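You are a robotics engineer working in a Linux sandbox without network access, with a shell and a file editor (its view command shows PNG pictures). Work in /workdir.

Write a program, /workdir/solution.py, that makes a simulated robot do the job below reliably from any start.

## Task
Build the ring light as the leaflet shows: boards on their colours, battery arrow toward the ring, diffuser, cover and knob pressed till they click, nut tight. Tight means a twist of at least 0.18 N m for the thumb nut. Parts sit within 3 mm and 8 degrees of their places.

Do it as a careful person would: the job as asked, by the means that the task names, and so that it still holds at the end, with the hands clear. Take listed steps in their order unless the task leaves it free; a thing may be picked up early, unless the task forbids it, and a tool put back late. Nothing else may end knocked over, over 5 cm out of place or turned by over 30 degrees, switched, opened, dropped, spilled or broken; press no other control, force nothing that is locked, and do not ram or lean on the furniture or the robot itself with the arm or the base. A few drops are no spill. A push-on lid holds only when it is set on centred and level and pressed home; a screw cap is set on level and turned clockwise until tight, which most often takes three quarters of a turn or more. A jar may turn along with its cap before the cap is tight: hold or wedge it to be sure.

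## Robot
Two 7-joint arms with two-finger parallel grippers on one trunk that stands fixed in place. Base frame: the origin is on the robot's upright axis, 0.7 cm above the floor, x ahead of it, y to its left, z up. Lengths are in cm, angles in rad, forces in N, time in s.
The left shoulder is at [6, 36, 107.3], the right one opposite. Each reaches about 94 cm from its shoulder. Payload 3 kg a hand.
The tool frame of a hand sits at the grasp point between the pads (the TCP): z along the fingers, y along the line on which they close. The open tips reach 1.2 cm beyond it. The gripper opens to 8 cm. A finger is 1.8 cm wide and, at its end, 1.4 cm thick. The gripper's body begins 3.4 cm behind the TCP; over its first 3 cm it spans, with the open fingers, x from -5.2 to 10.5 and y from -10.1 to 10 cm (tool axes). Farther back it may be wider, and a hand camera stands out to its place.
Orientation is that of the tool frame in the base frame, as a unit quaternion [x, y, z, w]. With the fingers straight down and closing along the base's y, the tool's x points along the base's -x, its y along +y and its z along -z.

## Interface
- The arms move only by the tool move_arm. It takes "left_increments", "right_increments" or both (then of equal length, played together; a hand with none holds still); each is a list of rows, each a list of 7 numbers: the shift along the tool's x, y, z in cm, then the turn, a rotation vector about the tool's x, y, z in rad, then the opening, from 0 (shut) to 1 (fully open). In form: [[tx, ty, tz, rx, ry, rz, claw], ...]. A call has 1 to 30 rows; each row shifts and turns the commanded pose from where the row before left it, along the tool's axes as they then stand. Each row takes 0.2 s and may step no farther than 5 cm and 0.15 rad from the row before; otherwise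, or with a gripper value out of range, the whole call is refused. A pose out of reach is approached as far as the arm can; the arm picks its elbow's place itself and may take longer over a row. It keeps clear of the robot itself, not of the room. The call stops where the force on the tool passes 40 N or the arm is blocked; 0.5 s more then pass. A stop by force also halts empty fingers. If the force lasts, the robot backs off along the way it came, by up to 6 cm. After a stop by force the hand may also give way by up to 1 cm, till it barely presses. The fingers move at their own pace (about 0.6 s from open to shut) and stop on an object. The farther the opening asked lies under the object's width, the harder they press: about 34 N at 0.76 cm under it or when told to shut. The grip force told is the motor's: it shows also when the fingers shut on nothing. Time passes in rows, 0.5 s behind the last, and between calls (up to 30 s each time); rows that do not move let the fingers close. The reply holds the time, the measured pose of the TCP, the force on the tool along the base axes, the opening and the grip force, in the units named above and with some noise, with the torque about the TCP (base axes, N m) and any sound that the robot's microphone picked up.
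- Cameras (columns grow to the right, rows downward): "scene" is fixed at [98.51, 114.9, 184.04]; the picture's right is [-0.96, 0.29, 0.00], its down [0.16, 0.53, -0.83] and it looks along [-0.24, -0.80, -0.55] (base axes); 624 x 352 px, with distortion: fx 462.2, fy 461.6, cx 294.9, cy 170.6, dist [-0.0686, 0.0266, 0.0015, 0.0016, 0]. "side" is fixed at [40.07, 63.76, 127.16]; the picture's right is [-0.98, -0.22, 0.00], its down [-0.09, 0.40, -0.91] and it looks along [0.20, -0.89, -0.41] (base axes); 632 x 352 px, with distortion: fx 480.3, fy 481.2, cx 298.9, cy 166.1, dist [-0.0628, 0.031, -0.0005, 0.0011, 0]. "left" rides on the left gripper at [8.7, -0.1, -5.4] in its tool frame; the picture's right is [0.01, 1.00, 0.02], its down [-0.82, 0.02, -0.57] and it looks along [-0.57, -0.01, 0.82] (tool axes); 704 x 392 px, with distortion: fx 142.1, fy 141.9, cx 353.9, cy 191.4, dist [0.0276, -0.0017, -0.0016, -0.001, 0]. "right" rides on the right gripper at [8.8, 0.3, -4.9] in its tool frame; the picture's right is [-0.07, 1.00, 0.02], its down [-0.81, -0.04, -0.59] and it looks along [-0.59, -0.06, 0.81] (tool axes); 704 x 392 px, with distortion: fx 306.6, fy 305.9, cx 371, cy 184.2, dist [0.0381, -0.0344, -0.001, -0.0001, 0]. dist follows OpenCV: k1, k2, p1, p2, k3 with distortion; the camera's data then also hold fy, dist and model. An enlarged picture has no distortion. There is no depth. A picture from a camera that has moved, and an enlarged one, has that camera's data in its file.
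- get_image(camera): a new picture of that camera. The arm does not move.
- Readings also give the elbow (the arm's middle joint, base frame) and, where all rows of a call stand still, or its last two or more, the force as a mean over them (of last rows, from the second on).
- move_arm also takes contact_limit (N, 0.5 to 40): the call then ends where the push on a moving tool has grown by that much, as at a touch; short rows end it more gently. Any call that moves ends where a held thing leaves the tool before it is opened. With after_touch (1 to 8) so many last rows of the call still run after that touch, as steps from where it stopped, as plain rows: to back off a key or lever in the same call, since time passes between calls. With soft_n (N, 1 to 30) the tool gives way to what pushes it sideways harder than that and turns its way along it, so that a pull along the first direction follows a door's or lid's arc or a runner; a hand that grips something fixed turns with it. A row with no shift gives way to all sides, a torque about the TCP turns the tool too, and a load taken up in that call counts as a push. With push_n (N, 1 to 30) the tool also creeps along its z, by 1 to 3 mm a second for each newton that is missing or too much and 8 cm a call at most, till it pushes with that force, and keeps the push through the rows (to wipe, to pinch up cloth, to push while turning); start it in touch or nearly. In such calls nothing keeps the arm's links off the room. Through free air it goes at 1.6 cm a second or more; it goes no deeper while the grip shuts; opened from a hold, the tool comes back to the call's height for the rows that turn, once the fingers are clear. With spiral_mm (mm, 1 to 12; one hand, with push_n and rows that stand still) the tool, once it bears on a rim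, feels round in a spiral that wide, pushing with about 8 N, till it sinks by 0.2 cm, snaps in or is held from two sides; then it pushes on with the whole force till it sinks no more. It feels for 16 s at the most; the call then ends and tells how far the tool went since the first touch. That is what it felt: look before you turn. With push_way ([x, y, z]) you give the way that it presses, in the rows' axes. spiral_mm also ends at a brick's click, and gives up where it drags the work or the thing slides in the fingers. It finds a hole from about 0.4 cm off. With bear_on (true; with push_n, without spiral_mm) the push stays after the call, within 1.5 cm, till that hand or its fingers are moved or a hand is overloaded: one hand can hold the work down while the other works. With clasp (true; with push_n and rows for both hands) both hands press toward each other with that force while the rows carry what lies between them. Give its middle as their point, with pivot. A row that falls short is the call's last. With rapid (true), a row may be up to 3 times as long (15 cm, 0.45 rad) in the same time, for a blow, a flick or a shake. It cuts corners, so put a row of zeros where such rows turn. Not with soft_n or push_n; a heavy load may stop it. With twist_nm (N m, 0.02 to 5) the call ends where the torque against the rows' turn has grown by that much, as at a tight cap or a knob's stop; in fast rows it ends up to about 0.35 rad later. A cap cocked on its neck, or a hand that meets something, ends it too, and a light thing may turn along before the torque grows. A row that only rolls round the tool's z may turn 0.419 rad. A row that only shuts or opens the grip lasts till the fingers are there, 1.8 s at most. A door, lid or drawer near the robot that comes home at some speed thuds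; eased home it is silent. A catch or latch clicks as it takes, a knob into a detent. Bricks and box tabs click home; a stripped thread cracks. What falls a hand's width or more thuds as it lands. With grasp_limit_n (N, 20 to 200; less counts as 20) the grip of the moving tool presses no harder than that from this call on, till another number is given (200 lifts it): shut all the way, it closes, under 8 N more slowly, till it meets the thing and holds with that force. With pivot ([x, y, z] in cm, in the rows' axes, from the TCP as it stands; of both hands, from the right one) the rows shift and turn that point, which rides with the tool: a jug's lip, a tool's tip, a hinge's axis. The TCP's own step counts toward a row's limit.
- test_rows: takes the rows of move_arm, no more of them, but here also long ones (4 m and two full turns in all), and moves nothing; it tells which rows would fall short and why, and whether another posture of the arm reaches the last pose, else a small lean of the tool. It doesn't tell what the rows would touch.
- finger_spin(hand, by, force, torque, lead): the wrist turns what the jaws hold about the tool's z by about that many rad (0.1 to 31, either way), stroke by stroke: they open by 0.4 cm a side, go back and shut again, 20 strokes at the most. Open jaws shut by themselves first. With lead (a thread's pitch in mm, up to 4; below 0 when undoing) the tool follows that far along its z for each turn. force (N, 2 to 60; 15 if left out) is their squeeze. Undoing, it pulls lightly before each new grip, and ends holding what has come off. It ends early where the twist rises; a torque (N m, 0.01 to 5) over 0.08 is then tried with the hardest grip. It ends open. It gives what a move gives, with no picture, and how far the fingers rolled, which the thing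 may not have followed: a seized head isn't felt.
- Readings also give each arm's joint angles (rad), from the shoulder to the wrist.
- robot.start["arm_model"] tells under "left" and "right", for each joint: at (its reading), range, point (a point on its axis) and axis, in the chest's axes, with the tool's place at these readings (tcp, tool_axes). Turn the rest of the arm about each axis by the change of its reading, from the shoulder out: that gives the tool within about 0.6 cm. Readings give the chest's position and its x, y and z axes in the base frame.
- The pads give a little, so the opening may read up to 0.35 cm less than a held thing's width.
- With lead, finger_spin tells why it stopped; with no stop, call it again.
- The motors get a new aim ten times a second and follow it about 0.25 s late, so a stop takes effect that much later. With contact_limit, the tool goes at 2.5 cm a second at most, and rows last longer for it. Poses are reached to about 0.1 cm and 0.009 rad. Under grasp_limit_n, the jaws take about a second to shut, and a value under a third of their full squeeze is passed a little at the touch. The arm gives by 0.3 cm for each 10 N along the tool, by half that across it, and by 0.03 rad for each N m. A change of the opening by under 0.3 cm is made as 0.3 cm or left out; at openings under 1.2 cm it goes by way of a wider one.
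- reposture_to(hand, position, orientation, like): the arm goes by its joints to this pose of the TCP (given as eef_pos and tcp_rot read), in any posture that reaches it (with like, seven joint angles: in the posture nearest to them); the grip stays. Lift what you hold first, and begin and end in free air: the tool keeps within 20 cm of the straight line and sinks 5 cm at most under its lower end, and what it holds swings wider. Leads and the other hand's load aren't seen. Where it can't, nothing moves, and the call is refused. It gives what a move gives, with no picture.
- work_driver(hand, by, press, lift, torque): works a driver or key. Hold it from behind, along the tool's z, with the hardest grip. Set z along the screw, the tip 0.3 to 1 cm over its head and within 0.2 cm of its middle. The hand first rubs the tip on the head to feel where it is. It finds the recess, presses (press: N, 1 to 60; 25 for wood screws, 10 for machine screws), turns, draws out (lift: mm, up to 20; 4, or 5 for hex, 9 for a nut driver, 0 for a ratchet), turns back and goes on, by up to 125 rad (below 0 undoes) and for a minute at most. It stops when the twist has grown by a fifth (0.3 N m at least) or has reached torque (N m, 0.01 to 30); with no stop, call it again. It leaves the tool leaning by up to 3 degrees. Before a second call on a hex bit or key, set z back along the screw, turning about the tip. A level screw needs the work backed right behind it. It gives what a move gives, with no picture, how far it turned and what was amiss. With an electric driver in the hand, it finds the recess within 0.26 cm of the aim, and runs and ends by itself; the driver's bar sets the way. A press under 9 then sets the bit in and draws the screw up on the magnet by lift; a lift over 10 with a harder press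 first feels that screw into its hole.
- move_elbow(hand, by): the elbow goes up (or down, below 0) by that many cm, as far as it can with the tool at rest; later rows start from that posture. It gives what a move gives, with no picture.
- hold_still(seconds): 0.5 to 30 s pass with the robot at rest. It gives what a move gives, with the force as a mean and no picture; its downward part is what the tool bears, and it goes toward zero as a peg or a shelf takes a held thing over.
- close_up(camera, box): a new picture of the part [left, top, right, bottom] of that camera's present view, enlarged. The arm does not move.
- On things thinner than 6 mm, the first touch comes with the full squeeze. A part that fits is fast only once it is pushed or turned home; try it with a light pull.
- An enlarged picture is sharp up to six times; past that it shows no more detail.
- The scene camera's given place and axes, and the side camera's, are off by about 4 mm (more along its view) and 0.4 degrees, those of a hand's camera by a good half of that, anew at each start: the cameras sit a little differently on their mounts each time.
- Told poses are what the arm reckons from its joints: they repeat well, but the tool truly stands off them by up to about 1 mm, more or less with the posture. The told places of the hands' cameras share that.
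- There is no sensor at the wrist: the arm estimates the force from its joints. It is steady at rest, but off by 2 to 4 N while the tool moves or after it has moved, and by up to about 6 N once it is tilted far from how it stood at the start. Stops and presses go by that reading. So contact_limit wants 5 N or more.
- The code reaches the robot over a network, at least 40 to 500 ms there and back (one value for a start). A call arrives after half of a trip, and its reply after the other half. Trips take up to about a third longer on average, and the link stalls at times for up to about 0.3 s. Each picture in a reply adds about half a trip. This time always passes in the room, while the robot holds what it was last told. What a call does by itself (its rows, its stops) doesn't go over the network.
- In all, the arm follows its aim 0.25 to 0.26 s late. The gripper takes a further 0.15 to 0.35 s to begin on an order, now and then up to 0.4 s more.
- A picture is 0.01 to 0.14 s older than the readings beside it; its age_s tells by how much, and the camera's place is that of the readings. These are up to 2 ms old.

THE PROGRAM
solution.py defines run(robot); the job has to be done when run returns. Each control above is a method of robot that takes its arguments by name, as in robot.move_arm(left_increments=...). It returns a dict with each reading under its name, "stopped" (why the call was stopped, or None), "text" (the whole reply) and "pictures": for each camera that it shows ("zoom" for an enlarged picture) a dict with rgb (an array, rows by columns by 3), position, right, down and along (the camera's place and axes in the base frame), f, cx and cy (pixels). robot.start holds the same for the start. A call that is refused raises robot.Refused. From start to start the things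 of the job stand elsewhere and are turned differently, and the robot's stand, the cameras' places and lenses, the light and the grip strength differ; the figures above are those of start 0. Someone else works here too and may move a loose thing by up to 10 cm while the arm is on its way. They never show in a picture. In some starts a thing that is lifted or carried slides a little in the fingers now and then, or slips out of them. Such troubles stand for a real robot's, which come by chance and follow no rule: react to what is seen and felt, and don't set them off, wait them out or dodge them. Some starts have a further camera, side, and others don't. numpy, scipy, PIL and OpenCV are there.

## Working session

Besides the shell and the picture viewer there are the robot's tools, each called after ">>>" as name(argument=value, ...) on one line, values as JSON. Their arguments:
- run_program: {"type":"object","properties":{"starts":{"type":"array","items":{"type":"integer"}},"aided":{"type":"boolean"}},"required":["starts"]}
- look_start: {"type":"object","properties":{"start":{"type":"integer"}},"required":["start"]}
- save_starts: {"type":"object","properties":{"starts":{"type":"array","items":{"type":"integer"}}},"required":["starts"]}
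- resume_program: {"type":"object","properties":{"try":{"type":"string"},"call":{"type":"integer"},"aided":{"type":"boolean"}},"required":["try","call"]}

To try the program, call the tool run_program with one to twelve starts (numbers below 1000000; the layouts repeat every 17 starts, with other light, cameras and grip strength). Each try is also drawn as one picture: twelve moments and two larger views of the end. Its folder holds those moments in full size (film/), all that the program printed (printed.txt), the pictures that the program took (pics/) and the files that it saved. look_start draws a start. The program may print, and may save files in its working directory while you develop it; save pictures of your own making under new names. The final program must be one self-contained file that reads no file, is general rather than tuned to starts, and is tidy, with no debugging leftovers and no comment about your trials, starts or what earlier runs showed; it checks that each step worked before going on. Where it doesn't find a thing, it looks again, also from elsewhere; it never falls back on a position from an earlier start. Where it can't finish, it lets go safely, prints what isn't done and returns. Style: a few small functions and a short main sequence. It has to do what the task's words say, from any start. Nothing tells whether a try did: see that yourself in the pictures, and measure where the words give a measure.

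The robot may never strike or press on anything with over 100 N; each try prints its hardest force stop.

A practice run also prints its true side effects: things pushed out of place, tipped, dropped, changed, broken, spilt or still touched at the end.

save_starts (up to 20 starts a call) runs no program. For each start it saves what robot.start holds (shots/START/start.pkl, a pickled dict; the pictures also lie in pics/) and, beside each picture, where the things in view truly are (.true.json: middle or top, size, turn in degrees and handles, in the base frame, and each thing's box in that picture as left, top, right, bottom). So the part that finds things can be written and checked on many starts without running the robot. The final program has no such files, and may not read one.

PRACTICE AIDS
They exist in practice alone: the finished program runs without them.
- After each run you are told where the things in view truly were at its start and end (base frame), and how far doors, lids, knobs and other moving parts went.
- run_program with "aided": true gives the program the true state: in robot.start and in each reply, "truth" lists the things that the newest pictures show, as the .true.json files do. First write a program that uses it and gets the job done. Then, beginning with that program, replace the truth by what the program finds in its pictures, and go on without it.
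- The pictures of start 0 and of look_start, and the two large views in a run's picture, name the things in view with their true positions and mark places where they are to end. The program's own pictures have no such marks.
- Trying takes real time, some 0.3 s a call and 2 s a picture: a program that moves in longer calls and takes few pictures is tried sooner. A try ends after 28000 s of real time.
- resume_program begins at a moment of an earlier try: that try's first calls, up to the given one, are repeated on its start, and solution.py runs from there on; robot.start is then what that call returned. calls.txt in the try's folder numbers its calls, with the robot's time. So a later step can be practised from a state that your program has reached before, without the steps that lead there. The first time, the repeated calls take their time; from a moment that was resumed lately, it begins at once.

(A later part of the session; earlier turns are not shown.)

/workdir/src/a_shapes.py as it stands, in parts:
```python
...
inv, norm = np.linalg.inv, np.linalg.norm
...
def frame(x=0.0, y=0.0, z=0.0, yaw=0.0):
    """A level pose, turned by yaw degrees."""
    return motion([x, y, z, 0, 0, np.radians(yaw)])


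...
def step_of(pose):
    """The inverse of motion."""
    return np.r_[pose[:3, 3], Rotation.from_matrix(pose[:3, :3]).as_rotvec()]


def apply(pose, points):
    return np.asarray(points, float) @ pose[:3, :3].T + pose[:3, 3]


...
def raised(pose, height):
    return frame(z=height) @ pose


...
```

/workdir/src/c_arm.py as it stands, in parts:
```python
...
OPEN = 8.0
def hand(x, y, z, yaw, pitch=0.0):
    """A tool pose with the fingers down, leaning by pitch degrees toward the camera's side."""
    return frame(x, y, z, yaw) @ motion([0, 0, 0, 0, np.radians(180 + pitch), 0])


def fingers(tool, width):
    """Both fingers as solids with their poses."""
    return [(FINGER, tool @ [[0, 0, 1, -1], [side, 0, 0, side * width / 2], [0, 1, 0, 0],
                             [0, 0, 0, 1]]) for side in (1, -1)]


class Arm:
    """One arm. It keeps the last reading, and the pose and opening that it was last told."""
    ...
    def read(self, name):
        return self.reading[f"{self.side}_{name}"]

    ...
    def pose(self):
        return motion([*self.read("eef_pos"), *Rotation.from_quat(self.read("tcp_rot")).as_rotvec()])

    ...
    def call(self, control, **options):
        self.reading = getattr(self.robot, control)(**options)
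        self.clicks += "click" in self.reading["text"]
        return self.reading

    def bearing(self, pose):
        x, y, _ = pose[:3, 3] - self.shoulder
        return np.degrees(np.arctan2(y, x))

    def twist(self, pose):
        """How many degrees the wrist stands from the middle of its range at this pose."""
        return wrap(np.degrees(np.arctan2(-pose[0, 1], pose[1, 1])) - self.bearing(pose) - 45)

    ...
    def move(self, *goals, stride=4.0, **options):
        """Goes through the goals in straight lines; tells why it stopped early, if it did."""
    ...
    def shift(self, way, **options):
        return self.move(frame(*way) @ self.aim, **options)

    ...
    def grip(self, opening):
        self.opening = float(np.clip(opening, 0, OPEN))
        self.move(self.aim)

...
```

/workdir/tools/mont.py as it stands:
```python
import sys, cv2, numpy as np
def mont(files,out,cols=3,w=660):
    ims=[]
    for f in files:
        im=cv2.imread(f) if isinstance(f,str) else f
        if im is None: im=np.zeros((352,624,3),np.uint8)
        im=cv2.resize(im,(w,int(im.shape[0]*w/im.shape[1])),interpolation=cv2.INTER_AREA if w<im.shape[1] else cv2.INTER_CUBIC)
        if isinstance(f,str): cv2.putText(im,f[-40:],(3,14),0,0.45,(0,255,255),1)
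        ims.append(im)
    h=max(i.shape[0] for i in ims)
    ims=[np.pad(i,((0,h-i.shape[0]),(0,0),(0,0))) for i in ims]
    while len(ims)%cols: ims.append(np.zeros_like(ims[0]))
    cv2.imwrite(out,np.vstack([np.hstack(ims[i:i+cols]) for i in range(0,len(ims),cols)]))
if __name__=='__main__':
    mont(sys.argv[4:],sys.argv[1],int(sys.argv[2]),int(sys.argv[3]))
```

```bash
cd /workdir
python tools/mont.py out/a.png 3 560 runs/011_start17/f00{8,9}.jpg runs/011_start17/f0{17,28,35,36,43,44,51,53,54}.jpg runs/011_start34/f054.jpg; grep -n -B3 -A3 "finger_spin" runs/011_start34/calls.txt | head -30; sed -n 25,50p runs/011_start34/calls.txt | tr '\n' ';'; grep spin runs/011_start{34,20}/log.txt | cut -c18-220
```

```text
159-159 205.8 s close_up
160-160 206.8 s move_arm
161-161 208.7 s move_arm
162:162 250.4 s finger_spin
163-163 250.5 s get_image
164-164 250.7 s get_image
165:165 302.0 s finger_spin
166-166 302.1 s get_image
167-167 302.2 s get_image
168:168 353.7 s finger_spin
169-169 354.0 s get_image
170-170 354.1 s get_image
171:171 414.4 s finger_spin
172-172 414.4 s get_image
173-173 414.6 s get_image
174-174 415.6 s move_arm
25 39.0 s move_arm;26 39.0 s close_up;27 39.3 s close_up;28 40.5 s move_arm;29 40.6 s close_up;30 41.6 s move_arm;31 42.4 s move_arm;32 43.1 s move_arm;33 43.9 s move_arm;34 44.7 s move_arm;35 45.5 s move_arm;36 47.8 s move_arm;37 52.0 s move_arm;38 54.2 s move_arm;39 54.3 s close_up;40 56.9 s move_arm;41 58.3 s move_arm;42 58.4 s close_up;43 58.6 s get_image;44 58.7 s get_image;45 63.5 s move_arm;46 63.6 s close_up;47 65.4 s move_arm;48 65.5 s close_up;49 66.5 s move_arm;50 67.2 s move_arm;log.txt:  spin [ 0.33 -1.04  2.63] [0.3, 0.0, 0.5] [0.05, 0.14, 0.15] 4.2 fingers rolled: 12.008 | strokes: 5
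log.txt:  spin [ 0.13 -0.04 -0.37] [-1.2, -0.9, 0.4] [0.28, -0.16, -0.08] 4.2 fingers rolled: 12.008 | strokes: 5
log.txt:  spin [ 0.53 -0.94 -0.67] [-0.3, -1.7, -1.4] [0.23, 0.1, 0.03] 4.2 fingers rolled: 12.008 | strokes: 5
log.txt:  spin [-0.47 -1.34 -0.27] [0.1, -1.2, -0.2] [0.19, 0.17, 0.16] 4.27 fingers rolled: 10.158 | strokes: 7 | stopped: the twist at the wrist rose to the torque asked for
log.txt:  spin [0.61 0.65 5.65] [-0.8, 0.9, 0.0] [-0.15, -0.3, -0.13] 4.26 fingers rolled: 12.008 | strokes: 5
log.txt:  spin [0.71 0.45 4.95] [-2.2, 0.5, 0.3] [-0.18, -0.25, 0.04] 4.35 fingers rolled: 12.008 | strokes: 5
log.txt:  spin [0.51 0.45 3.65] [-2.3, 0.8, 1.9] [-0.19, -0.38, 0.11] 4.26 fingers rolled: 12.008 | strokes: 5
log.txt:  spin [0.31 0.25 2.85] [-0.8, 0.7, 0.2] [-0.03, -0.18, -0.07] 4.28 fingers rolled: 9.756 | strokes: 7
```

View /workdir/out/a.png

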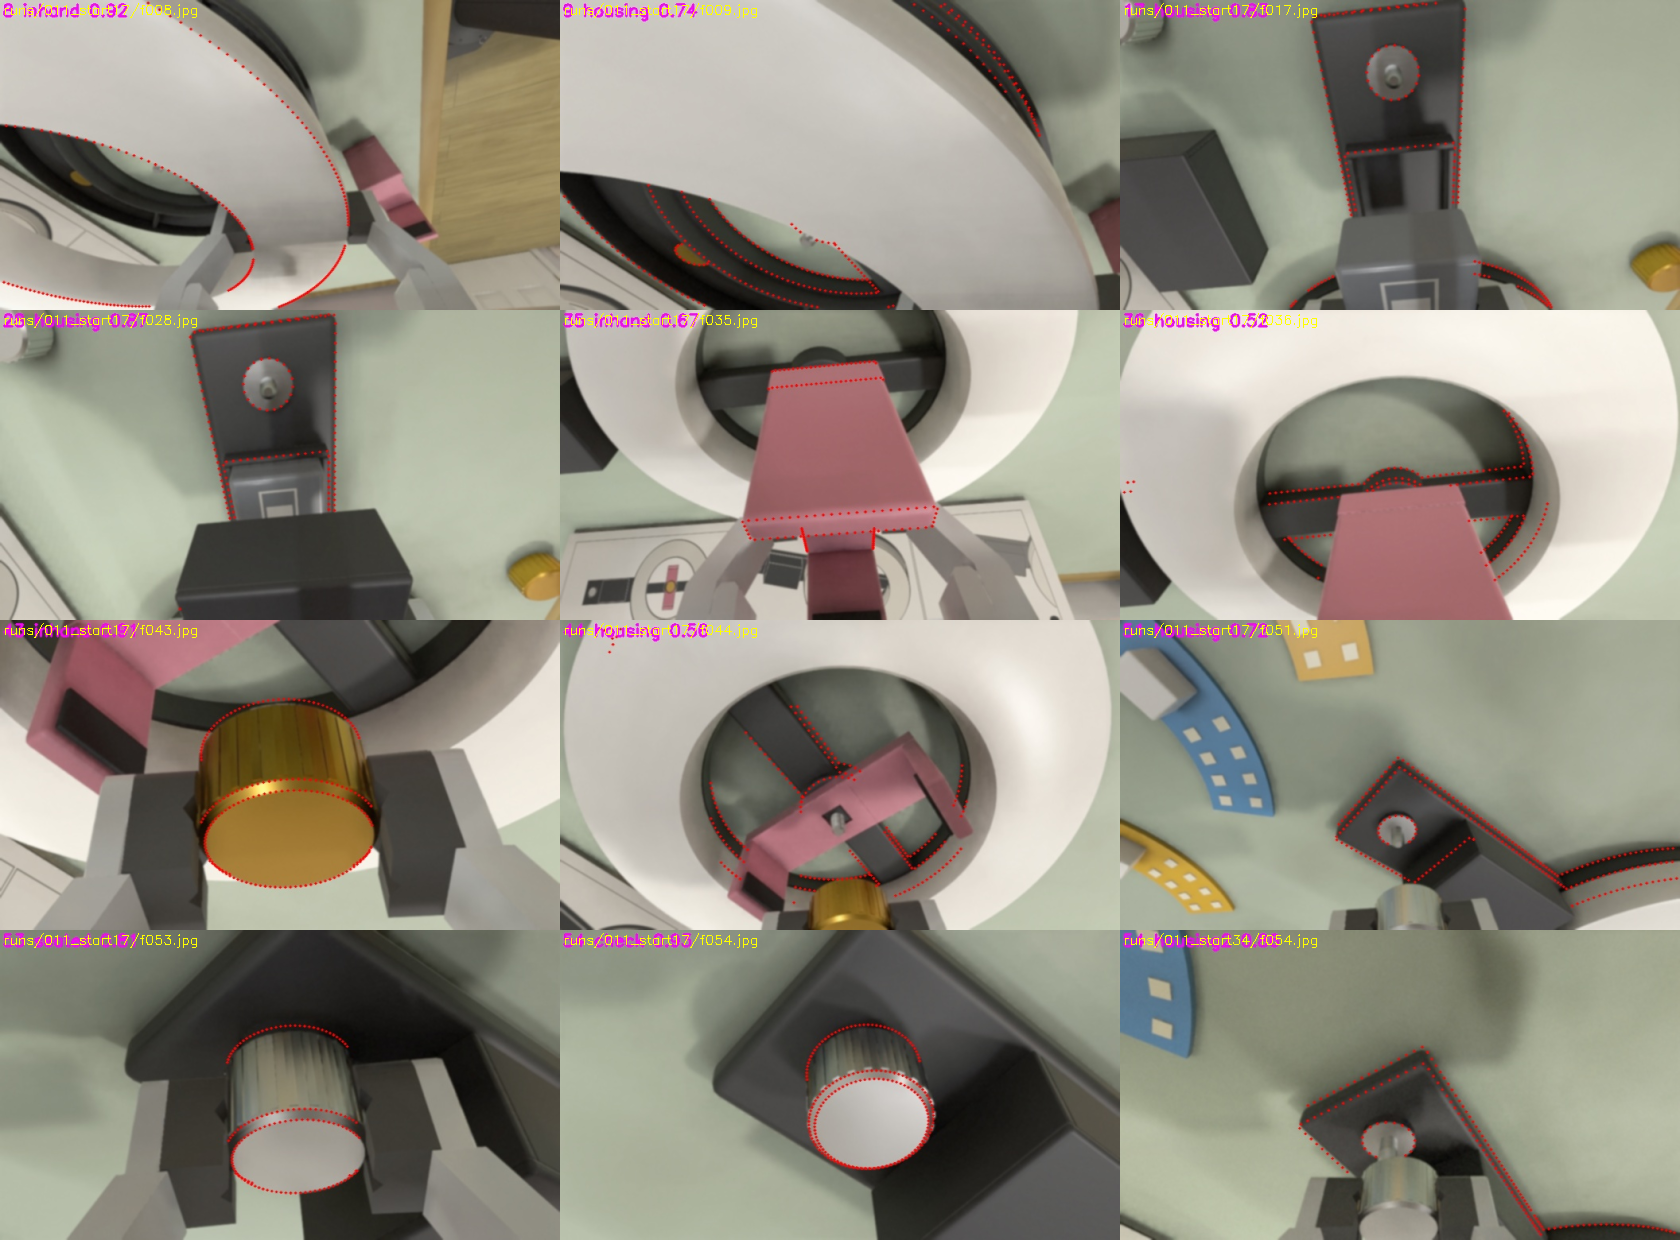

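```bash
cd /workdir && cat > src/x_exp3.py <<'E'
np.set_printoptions(precision=2,suppress=True,linewidth=170)
def extra(r): return ' | '.join(l.split('; the commanded')[0] for l in r['text'].split('\n') if not l.startswith(('left_','right_','time','chest','right joints','left joints')))
def shim(robot):
    r=robot.hold_still(seconds=.5); r['pictures']=robot.get_image(camera='right')['pictures']
    r['arm_model']={'right':{'point':[0,[6,-36,0]]},'left':{'point':[0,[6,36,0]]}}; r['pictures']['left']=robot.get_image(camera='left')['pictures']['left']; robot.start=r
def tr(robot,*names):
    return [(t['centre'],t['yaw'],t['tilt'],t['foot_top_z']) for t in robot.get_image(camera='right')['truth'] if any(n in t['name'] for n in names)]
def run(robot):
    shim(robot); a=Arm(robot,'right'); a.grip(0)
    s=1.056; C=frame(70.85,-22.78,74.66+3.2*s); print(tr(robot,'diffuser','housing'))
    for ang in (30,210,120,300):
        p=apply(C@frame(yaw=ang),[8.5*s,0,0])
        g=hand(*(p+[0,0,1.2]),15)
        a.move(raised(g,4)); a.move(raised(g,.5)); a.shift([0,0,-1],stride=.2,contact_limit=6); print(ang,'touch',(a.pose-g)[:3,3]*10,extra(a.reading)[80:])
        for n in (8,14,20,26,30):
            a.move(*[a.aim]*5,push_n=n); print('  ',n,(a.pose-g)[:3,3]*10,a.read('ft_force'),extra(a.reading))
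        a.call('hold_still',seconds=1); print('  hold',a.read('ft_force'))
        a.shift([0,0,4],stride=.5); print('  up',(a.pose-raised(g,4))[:3,3]*10,tr(robot,'diffuser'))
E
cat src/a_shapes.py src/b_view.py src/c_arm.py src/d_parts.py src/x_exp3.py > solution.py
```

```text
(no output)
```

>>> resume_program(try="011_start34", call=44, aided=true)

```text
start 34: the program ran to its end; ended at 129 s after 49 calls; force stops 0; side effects: none; picture: runs/012_start34/film.png
truly, at the start (base frame, cm): ring light housing middle [70.3, -29.4, 76.4], turned -95.0 degrees; yellow light board middle [62.2, -57.7, 75.6], turned 82.0 degrees; blue light board middle [55.7, -55.7, 75.6], turned -120.0 degrees; yellow light board middle [79.7, -57.5, 75.6], turned 80.0 degrees; blue light board middle [69.2, -57.7, 75.6], turned 67.0 degrees; battery pack middle [54.9, -41.7, 75.8], turned 121.0 degrees; phone cradle middle [57.0, -11.2, 76.8], turned -169.0 degrees; battery cover middle [80.0, -40.5, 76.0], turned 85.0 degrees; diffuser ring middle [72.5, 0.8, 75.8], turned 27.0 degrees; thumb nut middle [54.7, -30.6, 75.5], turned -134.0 degrees; dimmer knob middle [77.7, -49.0, 75.5], turned -40.0 degrees
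truly, at the end (base frame, cm): ring light housing middle [70.3, -29.4, 76.4], turned -95.0 degrees; yellow light board middle [62.3, -57.7, 75.6], turned 82.0 degrees; blue light board middle [55.8, -55.6, 75.6], turned -120.0 degrees; yellow light board middle [79.7, -57.5, 75.6], turned 80.0 degrees; blue light board middle [69.3, -57.7, 75.6], turned 67.0 degrees; battery pack middle [55.0, -41.7, 75.8], turned 121.0 degrees; phone cradle middle [57.1, -11.2, 76.8], turned -169.0 degrees; battery cover middle [80.1, -40.5, 76.0], turned 85.0 degrees; diffuser ring middle [70.9, -22.8, 76.9], turned 25.0 degrees; thumb nut middle [54.7, -30.6, 75.5], turned -134.0 degrees; dimmer knob middle [77.8, -49.0, 75.5], turned -40.0 degrees; green backdrop board middle [78.4, -27.5, 74.2], turned -95.0 degrees; ring light leaflet middle [94.7, -29.1, 87.7], turned -95.0 degrees; pair of orange shorts middle [73.1, 37.9, 93.6], its own corners (two of the hem, then the upper outer ends) [[69.0, 39.4, 90.4], [68.2, 27.5, 90.5], [78.9, 25.4, 90.8], [82.9, 39.2, 90.6]], the middle of its top edge [74.5, 30.0, 90.5], 18% lying open; iron foot middle [73.3, -28.6, 42.6], turned -95.0 degrees; neck piece middle [67.3, -38.9, 42.0], turned -95.0 degrees
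[([70.3, -29.5, 76.4], -95.0, 0, [74.7, 78.1]), ([70.9, -22.8, 77.0], 25.0, 0, [75.8, 78.2])]
30 touch [ 0.27 -0.08  0.81] sked
   8 [ 0.57 -0.08  0.11] [-0.5, -0.6, 7.1] 
   14 [ 0.67 -0.08  0.01] [-3.7, -1.6, 14.0] 
   20 [ 0.67 -0.08 -0.09] [-6.5, -2.3, 19.5] 
   26 [ 0.77 -0.08 -0.09] [-10.2, -3.3, 26.2] 
   30 [ 0.77  0.02 -0.09] [-12.1, -3.8, 29.7] 
  hold [-12.0, -3.8, 29.6]
  up [ -0.13  -0.28 -18.39] [([70.9, -22.8, 77.0], 24.0, 0, [75.8, 78.2])]
210 touch [0.73 0.18 1.21] sked
   8 [0.73 0.28 0.01] [-2.8, -2.4, 7.2] 
   14 [ 0.73  0.28 -0.09] [-5.8, -3.0, 13.7] 
   20 [ 0.73  0.28 -0.19] [-8.6, -3.6, 20.4] 
   26 [ 0.73  0.28 -0.19] [-10.7, -4.1, 24.9] 
   30 [ 0.83  0.28 -0.19] [-12.4, -4.4, 29.4] 
  hold [-12.3, -4.4, 29.3]
  up [  0.53  -0.22 -14.09] [([70.9, -22.8, 77.0], 25.0, 0, [75.8, 78.2])]
120 touch [0.08 0.57 0.81] sked
   8 [0.48 1.07 0.01] [0.3, -1.9, 7.7] 
   14 [0.58 1.07 0.01] [-2.5, -3.0, 13.7] 
   20 [ 0.58  1.07 -0.09] [-5.1, -4.1, 19.9] 
   26 [ 0.58  1.07 -0.09] [-8.0, -5.3, 26.0] 
   30 [ 0.68  1.17 -0.09] [-9.9, -6.0, 30.1] 
  hold [-9.6, -5.9, 30.1]
  up [ -0.42   0.37 -15.79] [([70.9, -22.8, 77.0], 24.0, 0, [75.8, 78.2])]
300 touch [ 0.92 -0.07  0.91] sked
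   8 [ 0.92 -0.27  0.01] [-1.5, -1.3, 8.3] 
   14 [ 1.02 -0.27 -0.09] [-4.9, -0.1, 14.1] 
   20 [ 1.12 -0.17 -0.09] [-7.7, -0.4, 19.7] 
   26 [ 1.22 -0.17 -0.19] [-10.7, -0.7, 25.6] 
   30 [ 1.32 -0.17 -0.19] [-11.7, -2.4, 29.2] 
  hold [-11.4, -2.5, 29.1]
  up [  0.12  -0.37 -17.49] [([70.9, -22.8, 76.9], 25.0, 0, [75.7, 78.1])]
```

```bash
cd /workdir && python - <<'E'
s=open('src/x_exp3.py').read()
s=s[:s.index('def run')]+'''_call=Arm.call
def call(self,c,**o):
    r=_call(self,c,**o)
    if 'heard' in r['text']: print('     SOUND',c,[k for k in o if 'incr' not in k],extra(r))
    return r
Arm.call=call
'''
open('src/x_shim.py','w').write(s)
open('src/x_exp3.py','w').write('''
def run(robot):
    shim(robot); a=Arm(robot,'right'); a.opening=0; g0=a.pose
    def pull():
        a.shift([0,0,.8],stride=.2); print(' pull',a.read('ft_force'),tr(robot,'diffuser','housing')); a.shift([0,0,-.8],stride=.2)
    def say(t): print(t,(a.pose-g0)[:3,3]*10,a.read('ft_force'),tr(robot,'diffuser'))
    a.shift([0,0,-2.3],stride=.2,contact_limit=6); say('touch')
    a.move(a.aim,push_n=12,spiral_mm=3); say('spiral'); g1=a.pose
    a.move(*[a.aim]*8,push_n=28); say('push')
    a.move(*[a.aim]*8,push_n=2); say('unload')
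    pull(); a.grip(5.2); say('open'); a.shift([0,0,5],stride=2); say('up'); a.grip(0)
    s=1.056; C=frame(70.85,-22.78,74.66+3.2*s)
    for ang in (30,210,120,300):
        p=apply(C@frame(yaw=ang),[8.5*s,0,0])
        g0=g=hand(*(p+[0,0,1.2]),15)
        a.move(raised(g,4)); a.move(raised(g,.5))
        a.move(*[a.aim]*8,push_n=30); say('press')
        a.move(*[a.aim]*3,push_n=2); say('unload')
        a.shift([0,0,4],stride=1); say('up')
    a.grip(5.2); a.move(raised(g1,5)); a.move(g1,stride=1); a.grip(0); pull()
''')
E
cat src/a_shapes.py src/b_view.py src/c_arm.py src/d_parts.py src/x_shim.py src/x_exp3.py > solution.py
```

```text
(no output)
```

>>> resume_program(try="011_start34", call=35, aided=true)

```text
start 34: the program ran to its end; ended at 109 s after 58 calls; force stops 0; side effects: ring case is still touched; ring diffuser is still touched; picture: runs/013_start34/film.png
truly, at the start (base frame, cm): ring light housing middle [70.3, -29.4, 76.4], turned -95.0 degrees; yellow light board middle [62.2, -57.7, 75.6], turned 82.0 degrees; blue light board middle [55.7, -55.7, 75.6], turned -120.0 degrees; yellow light board middle [79.7, -57.5, 75.6], turned 80.0 degrees; blue light board middle [69.2, -57.7, 75.6], turned 67.0 degrees; battery pack middle [54.9, -41.7, 75.8], turned 121.0 degrees; phone cradle middle [57.0, -11.2, 76.8], turned -169.0 degrees; battery cover middle [80.0, -40.5, 76.0], turned 85.0 degrees; diffuser ring middle [72.5, 0.8, 75.8], turned 27.0 degrees; thumb nut middle [54.7, -30.6, 75.5], turned -134.0 degrees; dimmer knob middle [77.7, -49.0, 75.5], turned -40.0 degrees
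truly, at the end (base frame, cm): ring light housing middle [70.3, -29.4, 76.4], turned -95.0 degrees; yellow light board middle [62.2, -57.7, 75.6], turned 82.0 degrees; blue light board middle [55.8, -55.7, 75.6], turned -120.0 degrees; yellow light board middle [79.7, -57.5, 75.6], turned 80.0 degrees; blue light board middle [69.2, -57.7, 75.6], turned 67.0 degrees; battery pack middle [55.0, -41.7, 75.8], turned 121.0 degrees; phone cradle middle [57.0, -11.2, 76.8], turned -169.0 degrees; battery cover middle [80.0, -40.5, 76.0], turned 85.0 degrees; diffuser ring middle [70.9, -22.7, 77.1], turned 25.0 degrees; thumb nut middle [54.7, -30.6, 75.5], turned -134.0 degrees; dimmer knob middle [77.8, -49.0, 75.5], turned -40.0 degrees; green backdrop board middle [78.3, -27.5, 74.2], turned -95.0 degrees; ring light leaflet middle [94.7, -29.1, 87.7], turned -95.0 degrees; square post middle [59.5, -27.0, 42.7], turned 48.0 degrees; stem sleeve middle [69.4, -17.4, 42.5], turned -95.0 degrees; iron foot middle [73.3, -28.6, 42.6], turned -95.0 degrees
touch [ -0.2   0.3 -11.2] [0.1, -0.9, -0.2] [([71.1, -22.8, 77.8], 25.0, 0, [76.7, 79.0])]
spiral [ -2.    1.5 -20.6] [-0.1, -0.8, -0.1] [([70.9, -22.8, 77.1], 24.0, 1, [75.6, 78.6])]
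push [ -1.7   1.2 -21.1] [-11.4, -5.5, 28.9] [([70.9, -22.8, 77.0], 24.0, 1, [75.6, 78.4])]
unload [ -1.8   1.5 -20.6] [-0.4, -1.4, 1.4] [([70.9, -22.8, 77.1], 24.0, 1, [75.7, 78.6])]
 pull [-1.2, -0.4, -3.0] [([70.3, -29.4, 76.4], -95.0, 0, [74.7, 78.1]), ([70.9, -22.8, 77.8], 24.0, 1, [76.4, 79.2])]
open [ -2.    1.5 -21.5] [-0.8, 0.0, -0.7] [([70.9, -22.8, 77.0], 24.0, 0, [75.8, 78.2])]
up [-2.   0.2 28.4] [-0.1, 0.1, -1.2] [([70.9, -22.8, 77.0], 24.0, 0, [75.8, 78.2])]
press [ 0.37  0.12 -0.39] [-16.7, -5.4, 29.9] [([71.0, -22.8, 77.0], 24.0, 1, [75.7, 78.3])]
unload [ 0.37 -0.18  0.61] [-2.9, -1.8, 4.4] [([71.0, -22.8, 77.0], 24.0, 0, [75.8, 78.2])]
up [-0.23 -0.28 38.91] [-1.2, -0.9, -0.9] [([71.0, -22.8, 77.0], 24.0, 0, [75.8, 78.2])]
press [-0.47  0.18  0.01] [-14.1, -3.4, 30.8] [([71.0, -22.8, 77.0], 24.0, 1, [75.7, 78.3])]
unload [-0.17  0.28  1.01] [-1.9, -1.0, 3.1] [([71.0, -22.8, 77.0], 24.0, 0, [75.8, 78.2])]
up [-0.17  0.38 39.41] [0.7, 0.1, -1.6] [([71.0, -22.8, 77.0], 24.0, 0, [75.8, 78.2])]
press [ 0.08  0.37 -0.09] [-11.6, -4.9, 30.4] [([71.0, -22.8, 77.0], 24.0, 1, [75.7, 78.3])]
unload [0.18 0.27 0.81] [1.1, -1.2, 3.1] [([71.0, -22.8, 77.0], 24.0, 0, [75.8, 78.2])]
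up [-0.02 -0.13 37.91] [1.7, -0.9, -1.1] [([71.0, -22.8, 77.0], 24.0, 0, [75.8, 78.2])]
press [-0.68 -0.67 -0.29] [-14.2, -2.4, 30.5] [([71.0, -22.8, 77.0], 24.0, 1, [75.7, 78.3])]
unload [-0.28 -0.37  0.91] [-1.8, -0.3, 3.6] [([71.0, -22.8, 77.0], 25.0, 0, [75.8, 78.2])]
up [-1.18 -0.97 38.01] [-1.0, -0.6, -1.9] [([71.0, -22.8, 77.0], 25.0, 0, [75.8, 78.2])]
 pull [-0.8, 0.3, -8.2] [([70.3, -29.4, 76.7], -95.0, 1, [74.5, 78.9]), ([70.9, -22.8, 77.6], 25.0, 1, [76.2, 78.9])]
```

```bash
cd /workdir && cat > src/x_exp3.py <<'E'
def run(robot):
    shim(robot); a=Arm(robot,'right'); a.grip(8)
    def say(t): print(t,(a.pose-g0)[:3,3]*10,a.read('ft_force'),tr(robot,'diffuser'))
    t=[t for t in robot.get_image(camera='right')['truth'] if 'diffuser' in t['name']][0]
    s=t['size'][0]/21.2; C=frame(*t['centre'][:2],t['foot_top_z'][1]-.1)
    d=np.sqrt((6.5*s+.15)**2-5.3**2)
    for ang in (195,15):
        p=apply(C@frame(yaw=ang),[d,0,0])
        g0=g=hand(*(p+[0,0,1.2]),15)
        a.move(raised(g,4)); a.move(raised(g,.5))
        for n in (8,14,20,25,30):
            a.move(*[a.aim]*4,push_n=n); say('press %d'%n)
        a.move(*[a.aim]*3,push_n=2); say('unload')
        a.shift([0,0,4],stride=1); say('up')
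E
cat src/a_shapes.py src/b_view.py src/c_arm.py src/d_parts.py src/x_shim.py src/x_exp3.py > solution.py
```

```text
(no output)
```

>>> resume_program(try="011_start34", call=44, aided=true)

```text
start 34: the program ran to its end; ended at 88 s after 37 calls; force stops 0; side effects: none; picture: runs/014_start34/film.png
truly, at the start (base frame, cm): ring light housing middle [70.3, -29.4, 76.4], turned -95.0 degrees; yellow light board middle [62.2, -57.7, 75.6], turned 82.0 degrees; blue light board middle [55.7, -55.7, 75.6], turned -120.0 degrees; yellow light board middle [79.7, -57.5, 75.6], turned 80.0 degrees; blue light board middle [69.2, -57.7, 75.6], turned 67.0 degrees; battery pack middle [54.9, -41.7, 75.8], turned 121.0 degrees; phone cradle middle [57.0, -11.2, 76.8], turned -169.0 degrees; battery cover middle [80.0, -40.5, 76.0], turned 85.0 degrees; diffuser ring middle [72.5, 0.8, 75.8], turned 27.0 degrees; thumb nut middle [54.7, -30.6, 75.5], turned -134.0 degrees; dimmer knob middle [77.7, -49.0, 75.5], turned -40.0 degrees
truly, at the end (base frame, cm): ring light housing middle [70.3, -29.5, 76.4], turned -95.0 degrees; yellow light board middle [62.2, -57.7, 75.6], turned 82.0 degrees; blue light board middle [55.8, -55.7, 75.6], turned -120.0 degrees; yellow light board middle [79.7, -57.5, 75.6], turned 80.0 degrees; blue light board middle [69.2, -57.7, 75.6], turned 67.0 degrees; battery pack middle [55.0, -41.7, 75.8], turned 121.0 degrees; phone cradle middle [57.0, -11.2, 76.8], turned -169.0 degrees; battery cover middle [80.1, -40.5, 76.0], turned 85.0 degrees; diffuser ring middle [70.9, -22.8, 76.9], turned 25.0 degrees; thumb nut middle [54.7, -30.6, 75.5], turned -134.0 degrees; dimmer knob middle [77.8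, -49.0, 75.5], turned -40.0 degrees; green backdrop board middle [78.3, -27.5, 74.2], turned -95.0 degrees; ring light leaflet middle [94.7, -29.1, 87.7], turned -95.0 degrees; pair of orange shorts middle [73.1, 37.9, 93.6], its own corners (two of the hem, then the upper outer ends) [[69.0, 39.4, 90.4], [68.2, 27.5, 90.5], [78.9, 25.4, 90.8], [82.9, 39.2, 90.6]], the middle of its top edge [74.5, 30.0, 90.5], 18% lying open; stem sleeve middle [69.4, -17.4, 42.5], turned -95.0 degrees; iron foot middle [73.3, -28.6, 42.6], turned -95.0 degrees
press 8 [0.03 0.21 0.2 ] [-5.0, -0.9, 9.3] [([70.9, -22.8, 77.0], 25.0, 0, [75.8, 78.2])]
press 14 [-0.07  0.21 -0.3 ] [-7.0, -1.6, 14.5] [([70.9, -22.8, 77.0], 25.0, 0, [75.7, 78.2])]
     SOUND move_arm ['push_n'] heard: snap
press 20 [-0.37  0.21 -0.8 ] [-9.1, -2.3, 19.0] [([70.9, -22.8, 76.9], 25.0, 0, [75.7, 78.1])]
press 25 [-0.37  0.21 -0.8 ] [-11.6, -2.9, 25.1] [([70.9, -22.8, 76.9], 25.0, 0, [75.7, 78.1])]
press 30 [-0.37  0.41 -1.2 ] [-14.3, -3.7, 31.6] [([70.9, -22.8, 76.9], 25.0, 0, [75.7, 78.1])]
unload [-0.37  0.51 -0.8 ] [-1.7, -0.1, 2.0] [([70.9, -22.8, 76.9], 25.0, 0, [75.7, 78.1])]
up [-0.37  0.21 37.6 ] [-0.6, -0.7, -1.8] [([70.9, -22.8, 76.9], 25.0, 0, [75.7, 78.1])]
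press 8 [-0.43 -0.71 -1.  ] [-4.6, -2.2, 8.0] [([70.9, -22.8, 76.9], 25.0, 0, [75.7, 78.1])]
press 14 [-0.43 -0.71 -1.1 ] [-7.7, -2.9, 13.5] [([70.9, -22.8, 76.9], 25.0, 0, [75.7, 78.1])]
press 20 [-0.43 -0.71 -1.2 ] [-10.9, -3.7, 19.5] [([70.9, -22.8, 76.9], 25.0, 0, [75.7, 78.1])]
press 25 [-0.43 -0.71 -1.3 ] [-13.8, -4.5, 24.9] [([70.9, -22.8, 76.9], 25.0, 0, [75.7, 78.1])]
press 30 [-0.43 -0.71 -1.4 ] [-16.7, -5.1, 30.5] [([70.9, -22.8, 76.9], 25.0, 0, [75.7, 78.1])]
unload [-0.23 -0.71 -0.9 ] [-1.4, -1.3, 2.9] [([70.9, -22.8, 76.9], 25.0, 0, [75.7, 78.1])]
up [-0.83 -0.21 39.2 ] [-0.1, -0.4, 0.1] [([70.9, -22.8, 76.9], 25.0, 0, [75.7, 78.1])]
```

```bash
cd /workdir
cat > src/x_exp3.py <<'E'
def run(robot):
    shim(robot); a=Arm(robot,'right'); g0=a.pose
    def say(t): print(t,'roll %.3f'%step_of(inv(g0)@a.pose)[5],a.read('ft_force'),a.read('moment'),[x[1] for x in tr(robot,'housing','cradle','nut')],extra(a.reading)[:110])
    say('open'); a.grip(0); say('shut %.0f'%a.read('grip_force'))
    a.move(*[a.aim]*4,push_n=20); say('push')
    for i in range(16):
        a.call('move_arm',right_increments=[[0,0,0,0,0,.006 if i<8 else .02,0]]+[[0]*7]*2); say('turn')
    for i in range(3):
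        a.call('move_arm',right_increments=[[0,0,0,0,0,.03,0]]*5); say('more')
    a.aim=a.pose; a.move(*[a.aim]*3,push_n=2); say('unload'); a.grip(4); say('open')
    for tq in (.15,.25,.4,.6,1.0):
        a.call('finger_spin',hand='right',by=1,lead=1.0,torque=tq); say('spin %.2f'%tq)
E
cat src/a_shapes.py src/b_view.py src/c_arm.py src/d_parts.py src/x_shim.py src/x_exp3.py > solution.py
```

```text
(no output)
```

>>> resume_program(try="011_start34", call=173, aided=true)

```text
start 34: the program ran to its end; ended at 544 s after 60 calls; force stops 0; side effects: ring cradle is still touched; picture: runs/015_start34/film.png
truly, at the start (base frame, cm): ring light housing middle [70.3, -29.4, 76.4], turned -95.0 degrees; yellow light board middle [62.2, -57.7, 75.6], turned 82.0 degrees; blue light board middle [55.7, -55.7, 75.6], turned -120.0 degrees; yellow light board middle [79.7, -57.5, 75.6], turned 80.0 degrees; blue light board middle [69.2, -57.7, 75.6], turned 67.0 degrees; battery pack middle [54.9, -41.7, 75.8], turned 121.0 degrees; phone cradle middle [57.0, -11.2, 76.8], turned -169.0 degrees; battery cover middle [80.0, -40.5, 76.0], turned 85.0 degrees; diffuser ring middle [72.5, 0.8, 75.8], turned 27.0 degrees; thumb nut middle [54.7, -30.6, 75.5], turned -134.0 degrees; dimmer knob middle [77.7, -49.0, 75.5], turned -40.0 degrees
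truly, at the end (base frame, cm): ring light housing middle [71.3, -28.9, 76.4], turned -74.0 degrees; yellow light board middle [62.2, -57.7, 75.6], turned 82.0 degrees; blue light board middle [55.8, -55.6, 75.6], turned -120.0 degrees; yellow light board middle [79.7, -57.5, 75.6], turned 80.0 degrees; blue light board middle [69.2, -57.7, 75.6], turned 67.0 degrees; battery pack middle [73.9, -38.0, 76.8], turned -74.0 degrees; phone cradle middle [69.5, -22.5, 78.2], turned 110.0 degrees; battery cover middle [73.9, -38.1, 77.0], turned 106.0 degrees; diffuser ring middle [69.5, -22.5, 77.0], turned 46.0 degrees; thumb nut middle [69.5, -22.5, 77.8], turned 130.0 degrees; dimmer knob middle [77.8, -49.0, 75.5], turned -40.0 degrees; green backdrop board middle [78.3, -27.5, 74.2], turned -95.0 degrees; ring light leaflet middle [94.7, -29.1, 87.7], turned -95.0 degrees; stem sleeve middle [69.4, -17.4, 42.5], turned -95.0 degrees; iron foot middle [73.3, -28.6, 42.6], turned -95.0 degrees; square post middle [59.5, -27.0, 42.7], turned 48.0 degrees
 -0.3] [0.17, 0.16, 0.17] [-95.0, 90.0, 118.0] 
shut 38 roll 0.000 [-0.1, -1.2, 0.6] [0.01, 0.3, 0.24] [-95.0, 90.0, 118.0] 
push roll -0.002 [-8.6, -3.8, 17.8] [0.23, 0.27, 0.29] [-95.0, 90.0, 118.0] 
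turn roll -0.002 [-8.8, -3.7, 18.3] [0.21, 0.24, 0.26] [-95.0, 90.0, 118.0] 
turn roll 0.000 [-7.1, -2.7, 18.9] [0.24, 0.19, 0.29] [-95.0, 90.0, 118.0] 
turn roll 0.008 [-7.5, -2.7, 19.5] [0.05, 0.37, 0.35] [-95.0, 90.0, 118.0] 
turn roll 0.012 [-7.7, -2.9, 19.3] [0.19, 0.2, 0.15] [-95.0, 90.0, 118.0] 
turn roll 0.021 [-6.0, -2.5, 17.3] [0.31, 0.28, 0.53] [-95.0, 90.0, 117.0] 
turn roll 0.027 [-5.3, -3.7, 17.4] [0.17, 0.2, 0.47] [-95.0, 90.0, 117.0] 
turn roll 0.031 [-6.8, -3.8, 19.6] [-0.07, 0.42, 0.12] [-95.0, 90.0, 117.0] 
turn roll 0.035 [-7.4, -4.1, 19.5] [0.09, 0.24, 0.1] [-95.0, 90.0, 117.0] 
turn roll 0.058 [-6.0, -4.3, 18.9] [-0.09, 0.41, 0.17] [-95.0, 90.0, 117.0] 
turn roll 0.082 [-4.6, -3.7, 17.2] [0.02, 0.51, 0.24] [-95.0, 90.0, 117.0] 
turn roll 0.097 [-4.9, -4.4, 16.6] [0.26, 0.24, 0.32] [-95.0, 90.0, 117.0] 
turn roll 0.119 [-4.5, -4.2, 15.8] [0.14, 0.36, 0.28] [-95.0, 90.0, 117.0] 
turn roll 0.142 [-6.1, -4.7, 17.8] [0.27, 0.18, 0.05] [-95.0, 90.0, 117.0] 
turn roll 0.161 [-2.0, -4.4, 16.6] [-0.19, 0.42, 0.09] [-95.0, 90.0, 117.0] 
turn roll 0.184 [-2.7, -4.4, 16.8] [0.19, 0.23, 0.05] [-95.0, 90.0, 117.0] 
turn roll 0.201 [-2.4, -3.4, 15.8] [0.14, 0.21, 0.16] [-95.0, 90.0, 117.0] 
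more roll 0.356 [-0.3, -5.0, 16.3] [-0.06, 0.49, 0.23] [-95.0, 90.0, 117.0] 
more roll 0.494 [-2.4, -6.9, 17.4] [0.01, 0.5, 0.52] [-95.0, 90.0, 115.0] 
more roll 0.643 [-3.1, -8.9, 18.0] [-0.05, 0.32, 0.41] [-95.0, 90.0, 112.0] 
unload roll 0.649 [3.6, -5.9, 0.8] [0.04, -0.07, 0.23] [-95.0, 90.0, 112.0] 
open roll 0.650 [-0.1, -1.1, -0.5] [0.09, 0.02, 0.0] [-95.0, 90.0, 112.0] 
spin 0.15 roll 1.072 [1.5, 0.0, -1.3] [0.09, 0.24, -0.05] [-95.0, 90.0, 111.0] fingers rolled: 0.349 | strokes: 2 | stopped: the twist at the wrist rose to the torque asked for
spin 0.25 roll 1.080 [-1.6, 0.2, -0.1] [0.07, 0.04, 0.06] [-95.0, 90.0, 109.0] fingers rolled: 0.995 | strokes: 3
spin 0.40 roll 1.021 [-2.9, 0.7, 0.2] [-0.05, -0.1, 0.0] [-95.0, 90.0, 109.0] fingers rolled: 0.995 | strokes: 2
spin 0.60 roll 0.958 [-3.2, -1.4, 2.5] [0.03, -0.09, -0.03] [-95.0, 90.0, 109.0] fingers rolled: 0.995 | strokes: 2
spin 1.00 roll 0.552 [-0.9, -2.0, 0.4] [0.34, 0.17, 0.26] [-74.0, 110.0, 130.0] stopped: the force on the tool changed by as much as was asked | fingers rolled: 0.698 | strokes: 1
```

```bash
cd /workdir && cat > src/x_exp3.py <<'E'
def run(robot):
    shim(robot); a=Arm(robot,'right'); g0=a.pose
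    def say(t): print(t,'%.3f'%step_of(inv(g0)@a.pose)[5],a.read('moment')[2],[x[1] for x in tr(robot,'housing','nut')],extra(a.reading)[15:60])
    def mz(n=25):
        m=[a.call('hold_still',seconds=.5)['right_moment'][2] for i in range(n)]; return '%.3f+-%.3f'%(np.mean(m),np.std(m))
    print('rest',mz())
    a.grip(3.4)
    for x in (.03,.06,.1,.15):
        a.move(a.aim@frame(yaw=20),twist_nm=x); say('air %.2f'%x); a.move(g0)
    for x in (.1,.15,.2,.25,.3,.35,.4,.5):
        a.grip(0); a.call('move_arm',right_increments=[[0,0,0,0,0,.02,0]]*20,twist_nm=x); say('nut %.2f'%x)
        if x in (.2,.5): print('held',mz(),a.read('grip_force'))
        a.aim=a.pose; a.grip(3.4); a.move(g0)
E
cat src/a_shapes.py src/b_view.py src/c_arm.py src/d_parts.py src/x_shim.py src/x_exp3.py > solution.py
```

```text
(no output)
```

>>> resume_program(try="011_start34", call=173, aided=true)

```text
start 34: the program ran to its end; ended at 548 s after 131 calls; force stops 0; side effects: the hand isn't clear of ring cradle; picture: runs/016_start34/film.png
truly, at the start (base frame, cm): ring light housing middle [70.3, -29.4, 76.4], turned -95.0 degrees; yellow light board middle [62.2, -57.7, 75.6], turned 82.0 degrees; blue light board middle [55.7, -55.7, 75.6], turned -120.0 degrees; yellow light board middle [79.7, -57.5, 75.6], turned 80.0 degrees; blue light board middle [69.2, -57.7, 75.6], turned 67.0 degrees; battery pack middle [54.9, -41.7, 75.8], turned 121.0 degrees; phone cradle middle [57.0, -11.2, 76.8], turned -169.0 degrees; battery cover middle [80.0, -40.5, 76.0], turned 85.0 degrees; diffuser ring middle [72.5, 0.8, 75.8], turned 27.0 degrees; thumb nut middle [54.7, -30.6, 75.5], turned -134.0 degrees; dimmer knob middle [77.7, -49.0, 75.5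], turned -40.0 degrees
truly, at the end (base frame, cm): ring light housing middle [69.9, -29.5, 76.4], turned -95.0 degrees; yellow light board middle [62.2, -57.7, 75.6], turned 82.0 degrees; blue light board middle [55.7, -55.7, 75.6], turned -120.0 degrees; yellow light board middle [79.7, -57.5, 75.6], turned 80.0 degrees; blue light board middle [69.2, -57.7, 75.6], turned 67.0 degrees; phone cradle middle [70.5, -22.8, 78.2], turned 89.0 degrees; battery cover middle [69.0, -39.0, 77.0], turned 85.0 degrees; diffuser ring middle [70.5, -22.8, 77.0], turned 25.0 degrees; thumb nut middle [70.5, -22.8, 77.8], turned 114.0 degrees; dimmer knob middle [77.8, -49.0, 75.5], turned -40.0 degrees; green backdrop board middle [78.3, -27.6, 74.2], turned -95.0 degrees; ring light leaflet middle [94.7, -29.1, 87.7], turned -95.0 degrees; stem sleeve middle [69.4, -17.4, 42.5], turned -95.0 degrees; iron foot middle [73.3, -28.6, 42.6], turned -95.0 degrees; square post middle [59.5, -27.0, 42.7], turned 48.0 degrees; pair of orange shorts middle [73.1, 37.9, 93.6], its own corners (two of the hem, then the upper outer ends) [[69.0, 39.4, 90.4], [68.2, 27.5, 90.5], [78.9, 25.4, 90.8], [82.9, 39.2, 90.6]], the middle of its top edge [74.5, 30.0, 90.5], 18% lying open
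rest 0.152+-0.006
air 0.03 0.350 0.04 [-95.0, 118.0] 
air 0.06 0.350 0.08 [-95.0, 118.0] 
air 0.10 0.351 -0.01 [-95.0, 118.0] 
air 0.15 0.351 0.05 [-95.0, 118.0] 
nut 0.10 -0.004 -0.08 [-95.0, 118.0] 2 (right hand): the torque grew by the amount
nut 0.15 -0.006 0.07 [-95.0, 118.0] 2 (right hand): the torque grew by the amount
nut 0.20 0.002 -0.1 [-95.0, 117.0] 2 (right hand): the torque grew by the amount
held 0.063+-0.120 39.2
nut 0.25 0.000 0.1 [-95.0, 116.0] 3 (right hand): the torque grew by the amount
nut 0.30 -0.004 0.09 [-95.0, 115.0] 2 (right hand): the torque grew by the amount
nut 0.35 0.025 0.17 [-95.0, 113.0] 3 (right hand): the torque grew by the amount
nut 0.40 0.010 0.09 [-95.0, 113.0] 3 (right hand): the torque grew by the amount
nut 0.50 0.397 0.15 [-95.0, 113.0] 
held -0.056+-0.113 38.9
```

```bash
cd /workdir && grep "TRUTH nut" runs/011_start34/log.txt | cut -c1-60; cat > src/x_exp3.py <<'E'
def run(robot):
    shim(robot); a=Arm(robot,'right')
    a.call('finger_spin',hand='right',by=7.5,lead=1.0); a.aim=a.pose
    t=tr(robot,'nut')[0]; print(t,a.pose[:3,3],a.twist(a.pose))
    a.grip(3.4); g0=hand(*t[0][:2],a.pose[2,3]+.1,a.twist(a.pose)+a.bearing(a.pose)+45); a.move(g0); g0=hand(*g0[:3,3],40); a.move(g0)
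    def say(t): print(t,'%.3f'%step_of(inv(g0)@a.pose)[5],a.read('moment')[2],[x[1] for x in tr(robot,'housing','nut')],extra(a.reading)[15:50])
    def mz(n=12):
        m=[a.call('hold_still',seconds=.5)['right_moment'][2] for i in range(n)]; return '%.3f+-%.3f'%(np.mean(m),np.std(m))
    for x in (.03,.03,.05,.05,.08,.08,.12,.12,.16,.16,.2,.2,.25,.25,.3,.3,.35,.35,.4,.4,.45,.45):
        a.grip(0); a.call('move_arm',right_increments=[[0,0,0,0,0,.03,0]]*30,twist_nm=x); say('nut %.2f'%x)
        if x==.03: print('held',mz())
        a.aim=a.pose; a.grip(3.4); a.move(g0)
E
cat src/a_shapes.py src/b_view.py src/c_arm.py src/d_parts.py src/x_shim.py src/x_exp3.py > solution.py
```

```text
  TRUTH nut [-0.06  0.01  0.57] 3.0 {'tilt': 0, 'foot_top_z'
  TRUTH nut [0.04 0.02 0.27] 35.0 {'tilt': 0, 'foot_top_z': 
  TRUTH nut [ 0.05 -0.08  0.07] 70.0 {'tilt': 0, 'foot_top_z
  TRUTH nut [-0.06  0.01 -0.03] -147.0 {'tilt': 0, 'foot_top
  TRUTH nut [-0.06  0.01 -0.03] -147.0 {'tilt': 0, 'foot_top
```

>>> resume_program(try="011_start34", call=170, aided=true)

```text
start 34: the program ran to its end; ended at 556 s after 142 calls; force stops 0; side effects: the hand isn't clear of ring cradle; picture: runs/017_start34/film.png
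truly, at the start (base frame, cm): ring light housing middle [70.3, -29.4, 76.4], turned -95.0 degrees; yellow light board middle [62.2, -57.7, 75.6], turned 82.0 degrees; blue light board middle [55.7, -55.7, 75.6], turned -120.0 degrees; yellow light board middle [79.7, -57.5, 75.6], turned 80.0 degrees; blue light board middle [69.2, -57.7, 75.6], turned 67.0 degrees; battery pack middle [54.9, -41.7, 75.8], turned 121.0 degrees; phone cradle middle [57.0, -11.2, 76.8], turned -169.0 degrees; battery cover middle [80.0, -40.5, 76.0], turned 85.0 degrees; diffuser ring middle [72.5, 0.8, 75.8], turned 27.0 degrees; thumb nut middle [54.7, -30.6, 75.5], turned -134.0 degrees; dimmer knob middle [77.7, -49.0, 75.5], turned -40.0 degrees
truly, at the end (base frame, cm): ring light housing middle [69.9, -29.4, 76.4], turned -95.0 degrees; yellow light board middle [62.2, -57.7, 75.6], turned 82.0 degrees; blue light board middle [55.7, -55.7, 75.6], turned -120.0 degrees; yellow light board middle [79.7, -57.5, 75.6], turned 80.0 degrees; blue light board middle [69.2, -57.8, 75.6], turned 67.0 degrees; battery pack middle [69.0, -38.8, 76.8], turned -95.0 degrees; phone cradle middle [70.5, -22.7, 78.2], turned 89.0 degrees; battery cover middle [69.0, -38.9, 77.0], turned 85.0 degrees; diffuser ring middle [70.5, -22.8, 77.0], turned 25.0 degrees; thumb nut middle [70.5, -22.7, 77.8], turned 112.0 degrees; dimmer knob middle [77.8, -49.0, 75.5], turned -40.0 degrees; green backdrop board middle [78.3, -27.6, 74.2], turned -95.0 degrees; ring light leaflet middle [94.7, -29.1, 87.7], turned -95.0 degrees; stem sleeve middle [69.4, -17.4, 42.5], turned -95.0 degrees; iron foot middle [73.3, -28.6, 42.6], turned -95.0 degrees; square post middle [59.5, -27.0, 42.7], turned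 48.0 degrees
([70.5, -22.8, 77.8], -92.0, 0, [77.0, 78.6]) [ 70.52 -22.76  78.9 ] -156.58315123500722
nut 0.03 0.348 0.08 [-95.0, -112.0] 14 (right hand): the torque grew by
held 0.116+-0.012
nut 0.03 0.024 0.08 [-95.0, -114.0] 2 (right hand): the torque grew by 
held 0.087+-0.008
nut 0.05 0.013 -0.02 [-95.0, -114.0] 2 (right hand): the torque grew by 
nut 0.05 0.055 -0.01 [-95.0, -117.0] 3 (right hand): the torque grew by 
nut 0.08 0.346 -0.02 [-94.0, -137.0] 13 (right hand): the torque grew by
nut 0.08 0.057 0.09 [-95.0, -141.0] 4 (right hand): the torque grew by 
nut 0.12 0.894 0.16 [-94.0, 168.0] 
nut 0.12 0.215 0.06 [-94.0, 156.0] 8 (right hand): the torque grew by 
nut 0.16 0.566 0.23 [-94.0, 121.0] 21 (right hand): the torque grew by
nut 0.16 -0.002 0.19 [-95.0, 119.0] 2 (right hand): the torque grew by 
nut 0.20 0.053 0.29 [-95.0, 115.0] 3 (right hand): the torque grew by 
nut 0.20 0.010 -0.03 [-94.0, 115.0] 2 (right hand): the torque grew by 
nut 0.25 0.008 -0.11 [-94.0, 115.0] 2 (right hand): the torque grew by 
nut 0.25 0.024 -0.13 [-94.0, 115.0] 3 (right hand): the torque grew by 
nut 0.30 0.015 0.15 [-95.0, 115.0] 3 (right hand): the torque grew by 
nut 0.30 0.015 0.03 [-95.0, 115.0] 3 (right hand): the torque grew by 
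nut 0.35 0.024 -0.06 [-95.0, 115.0] 3 (right hand): the torque grew by 
nut 0.35 0.036 0.03 [-95.0, 115.0] 3 (right hand): the torque grew by 
nut 0.40 0.036 0.18 [-95.0, 115.0] 3 (right hand): the torque grew by 
nut 0.40 0.053 0.12 [-95.0, 114.0] 3 (right hand): the torque grew by 
nut 0.45 0.892 0.19 [-95.0, 113.0] 
nut 0.45 0.904 0.18 [-95.0, 112.0]
```

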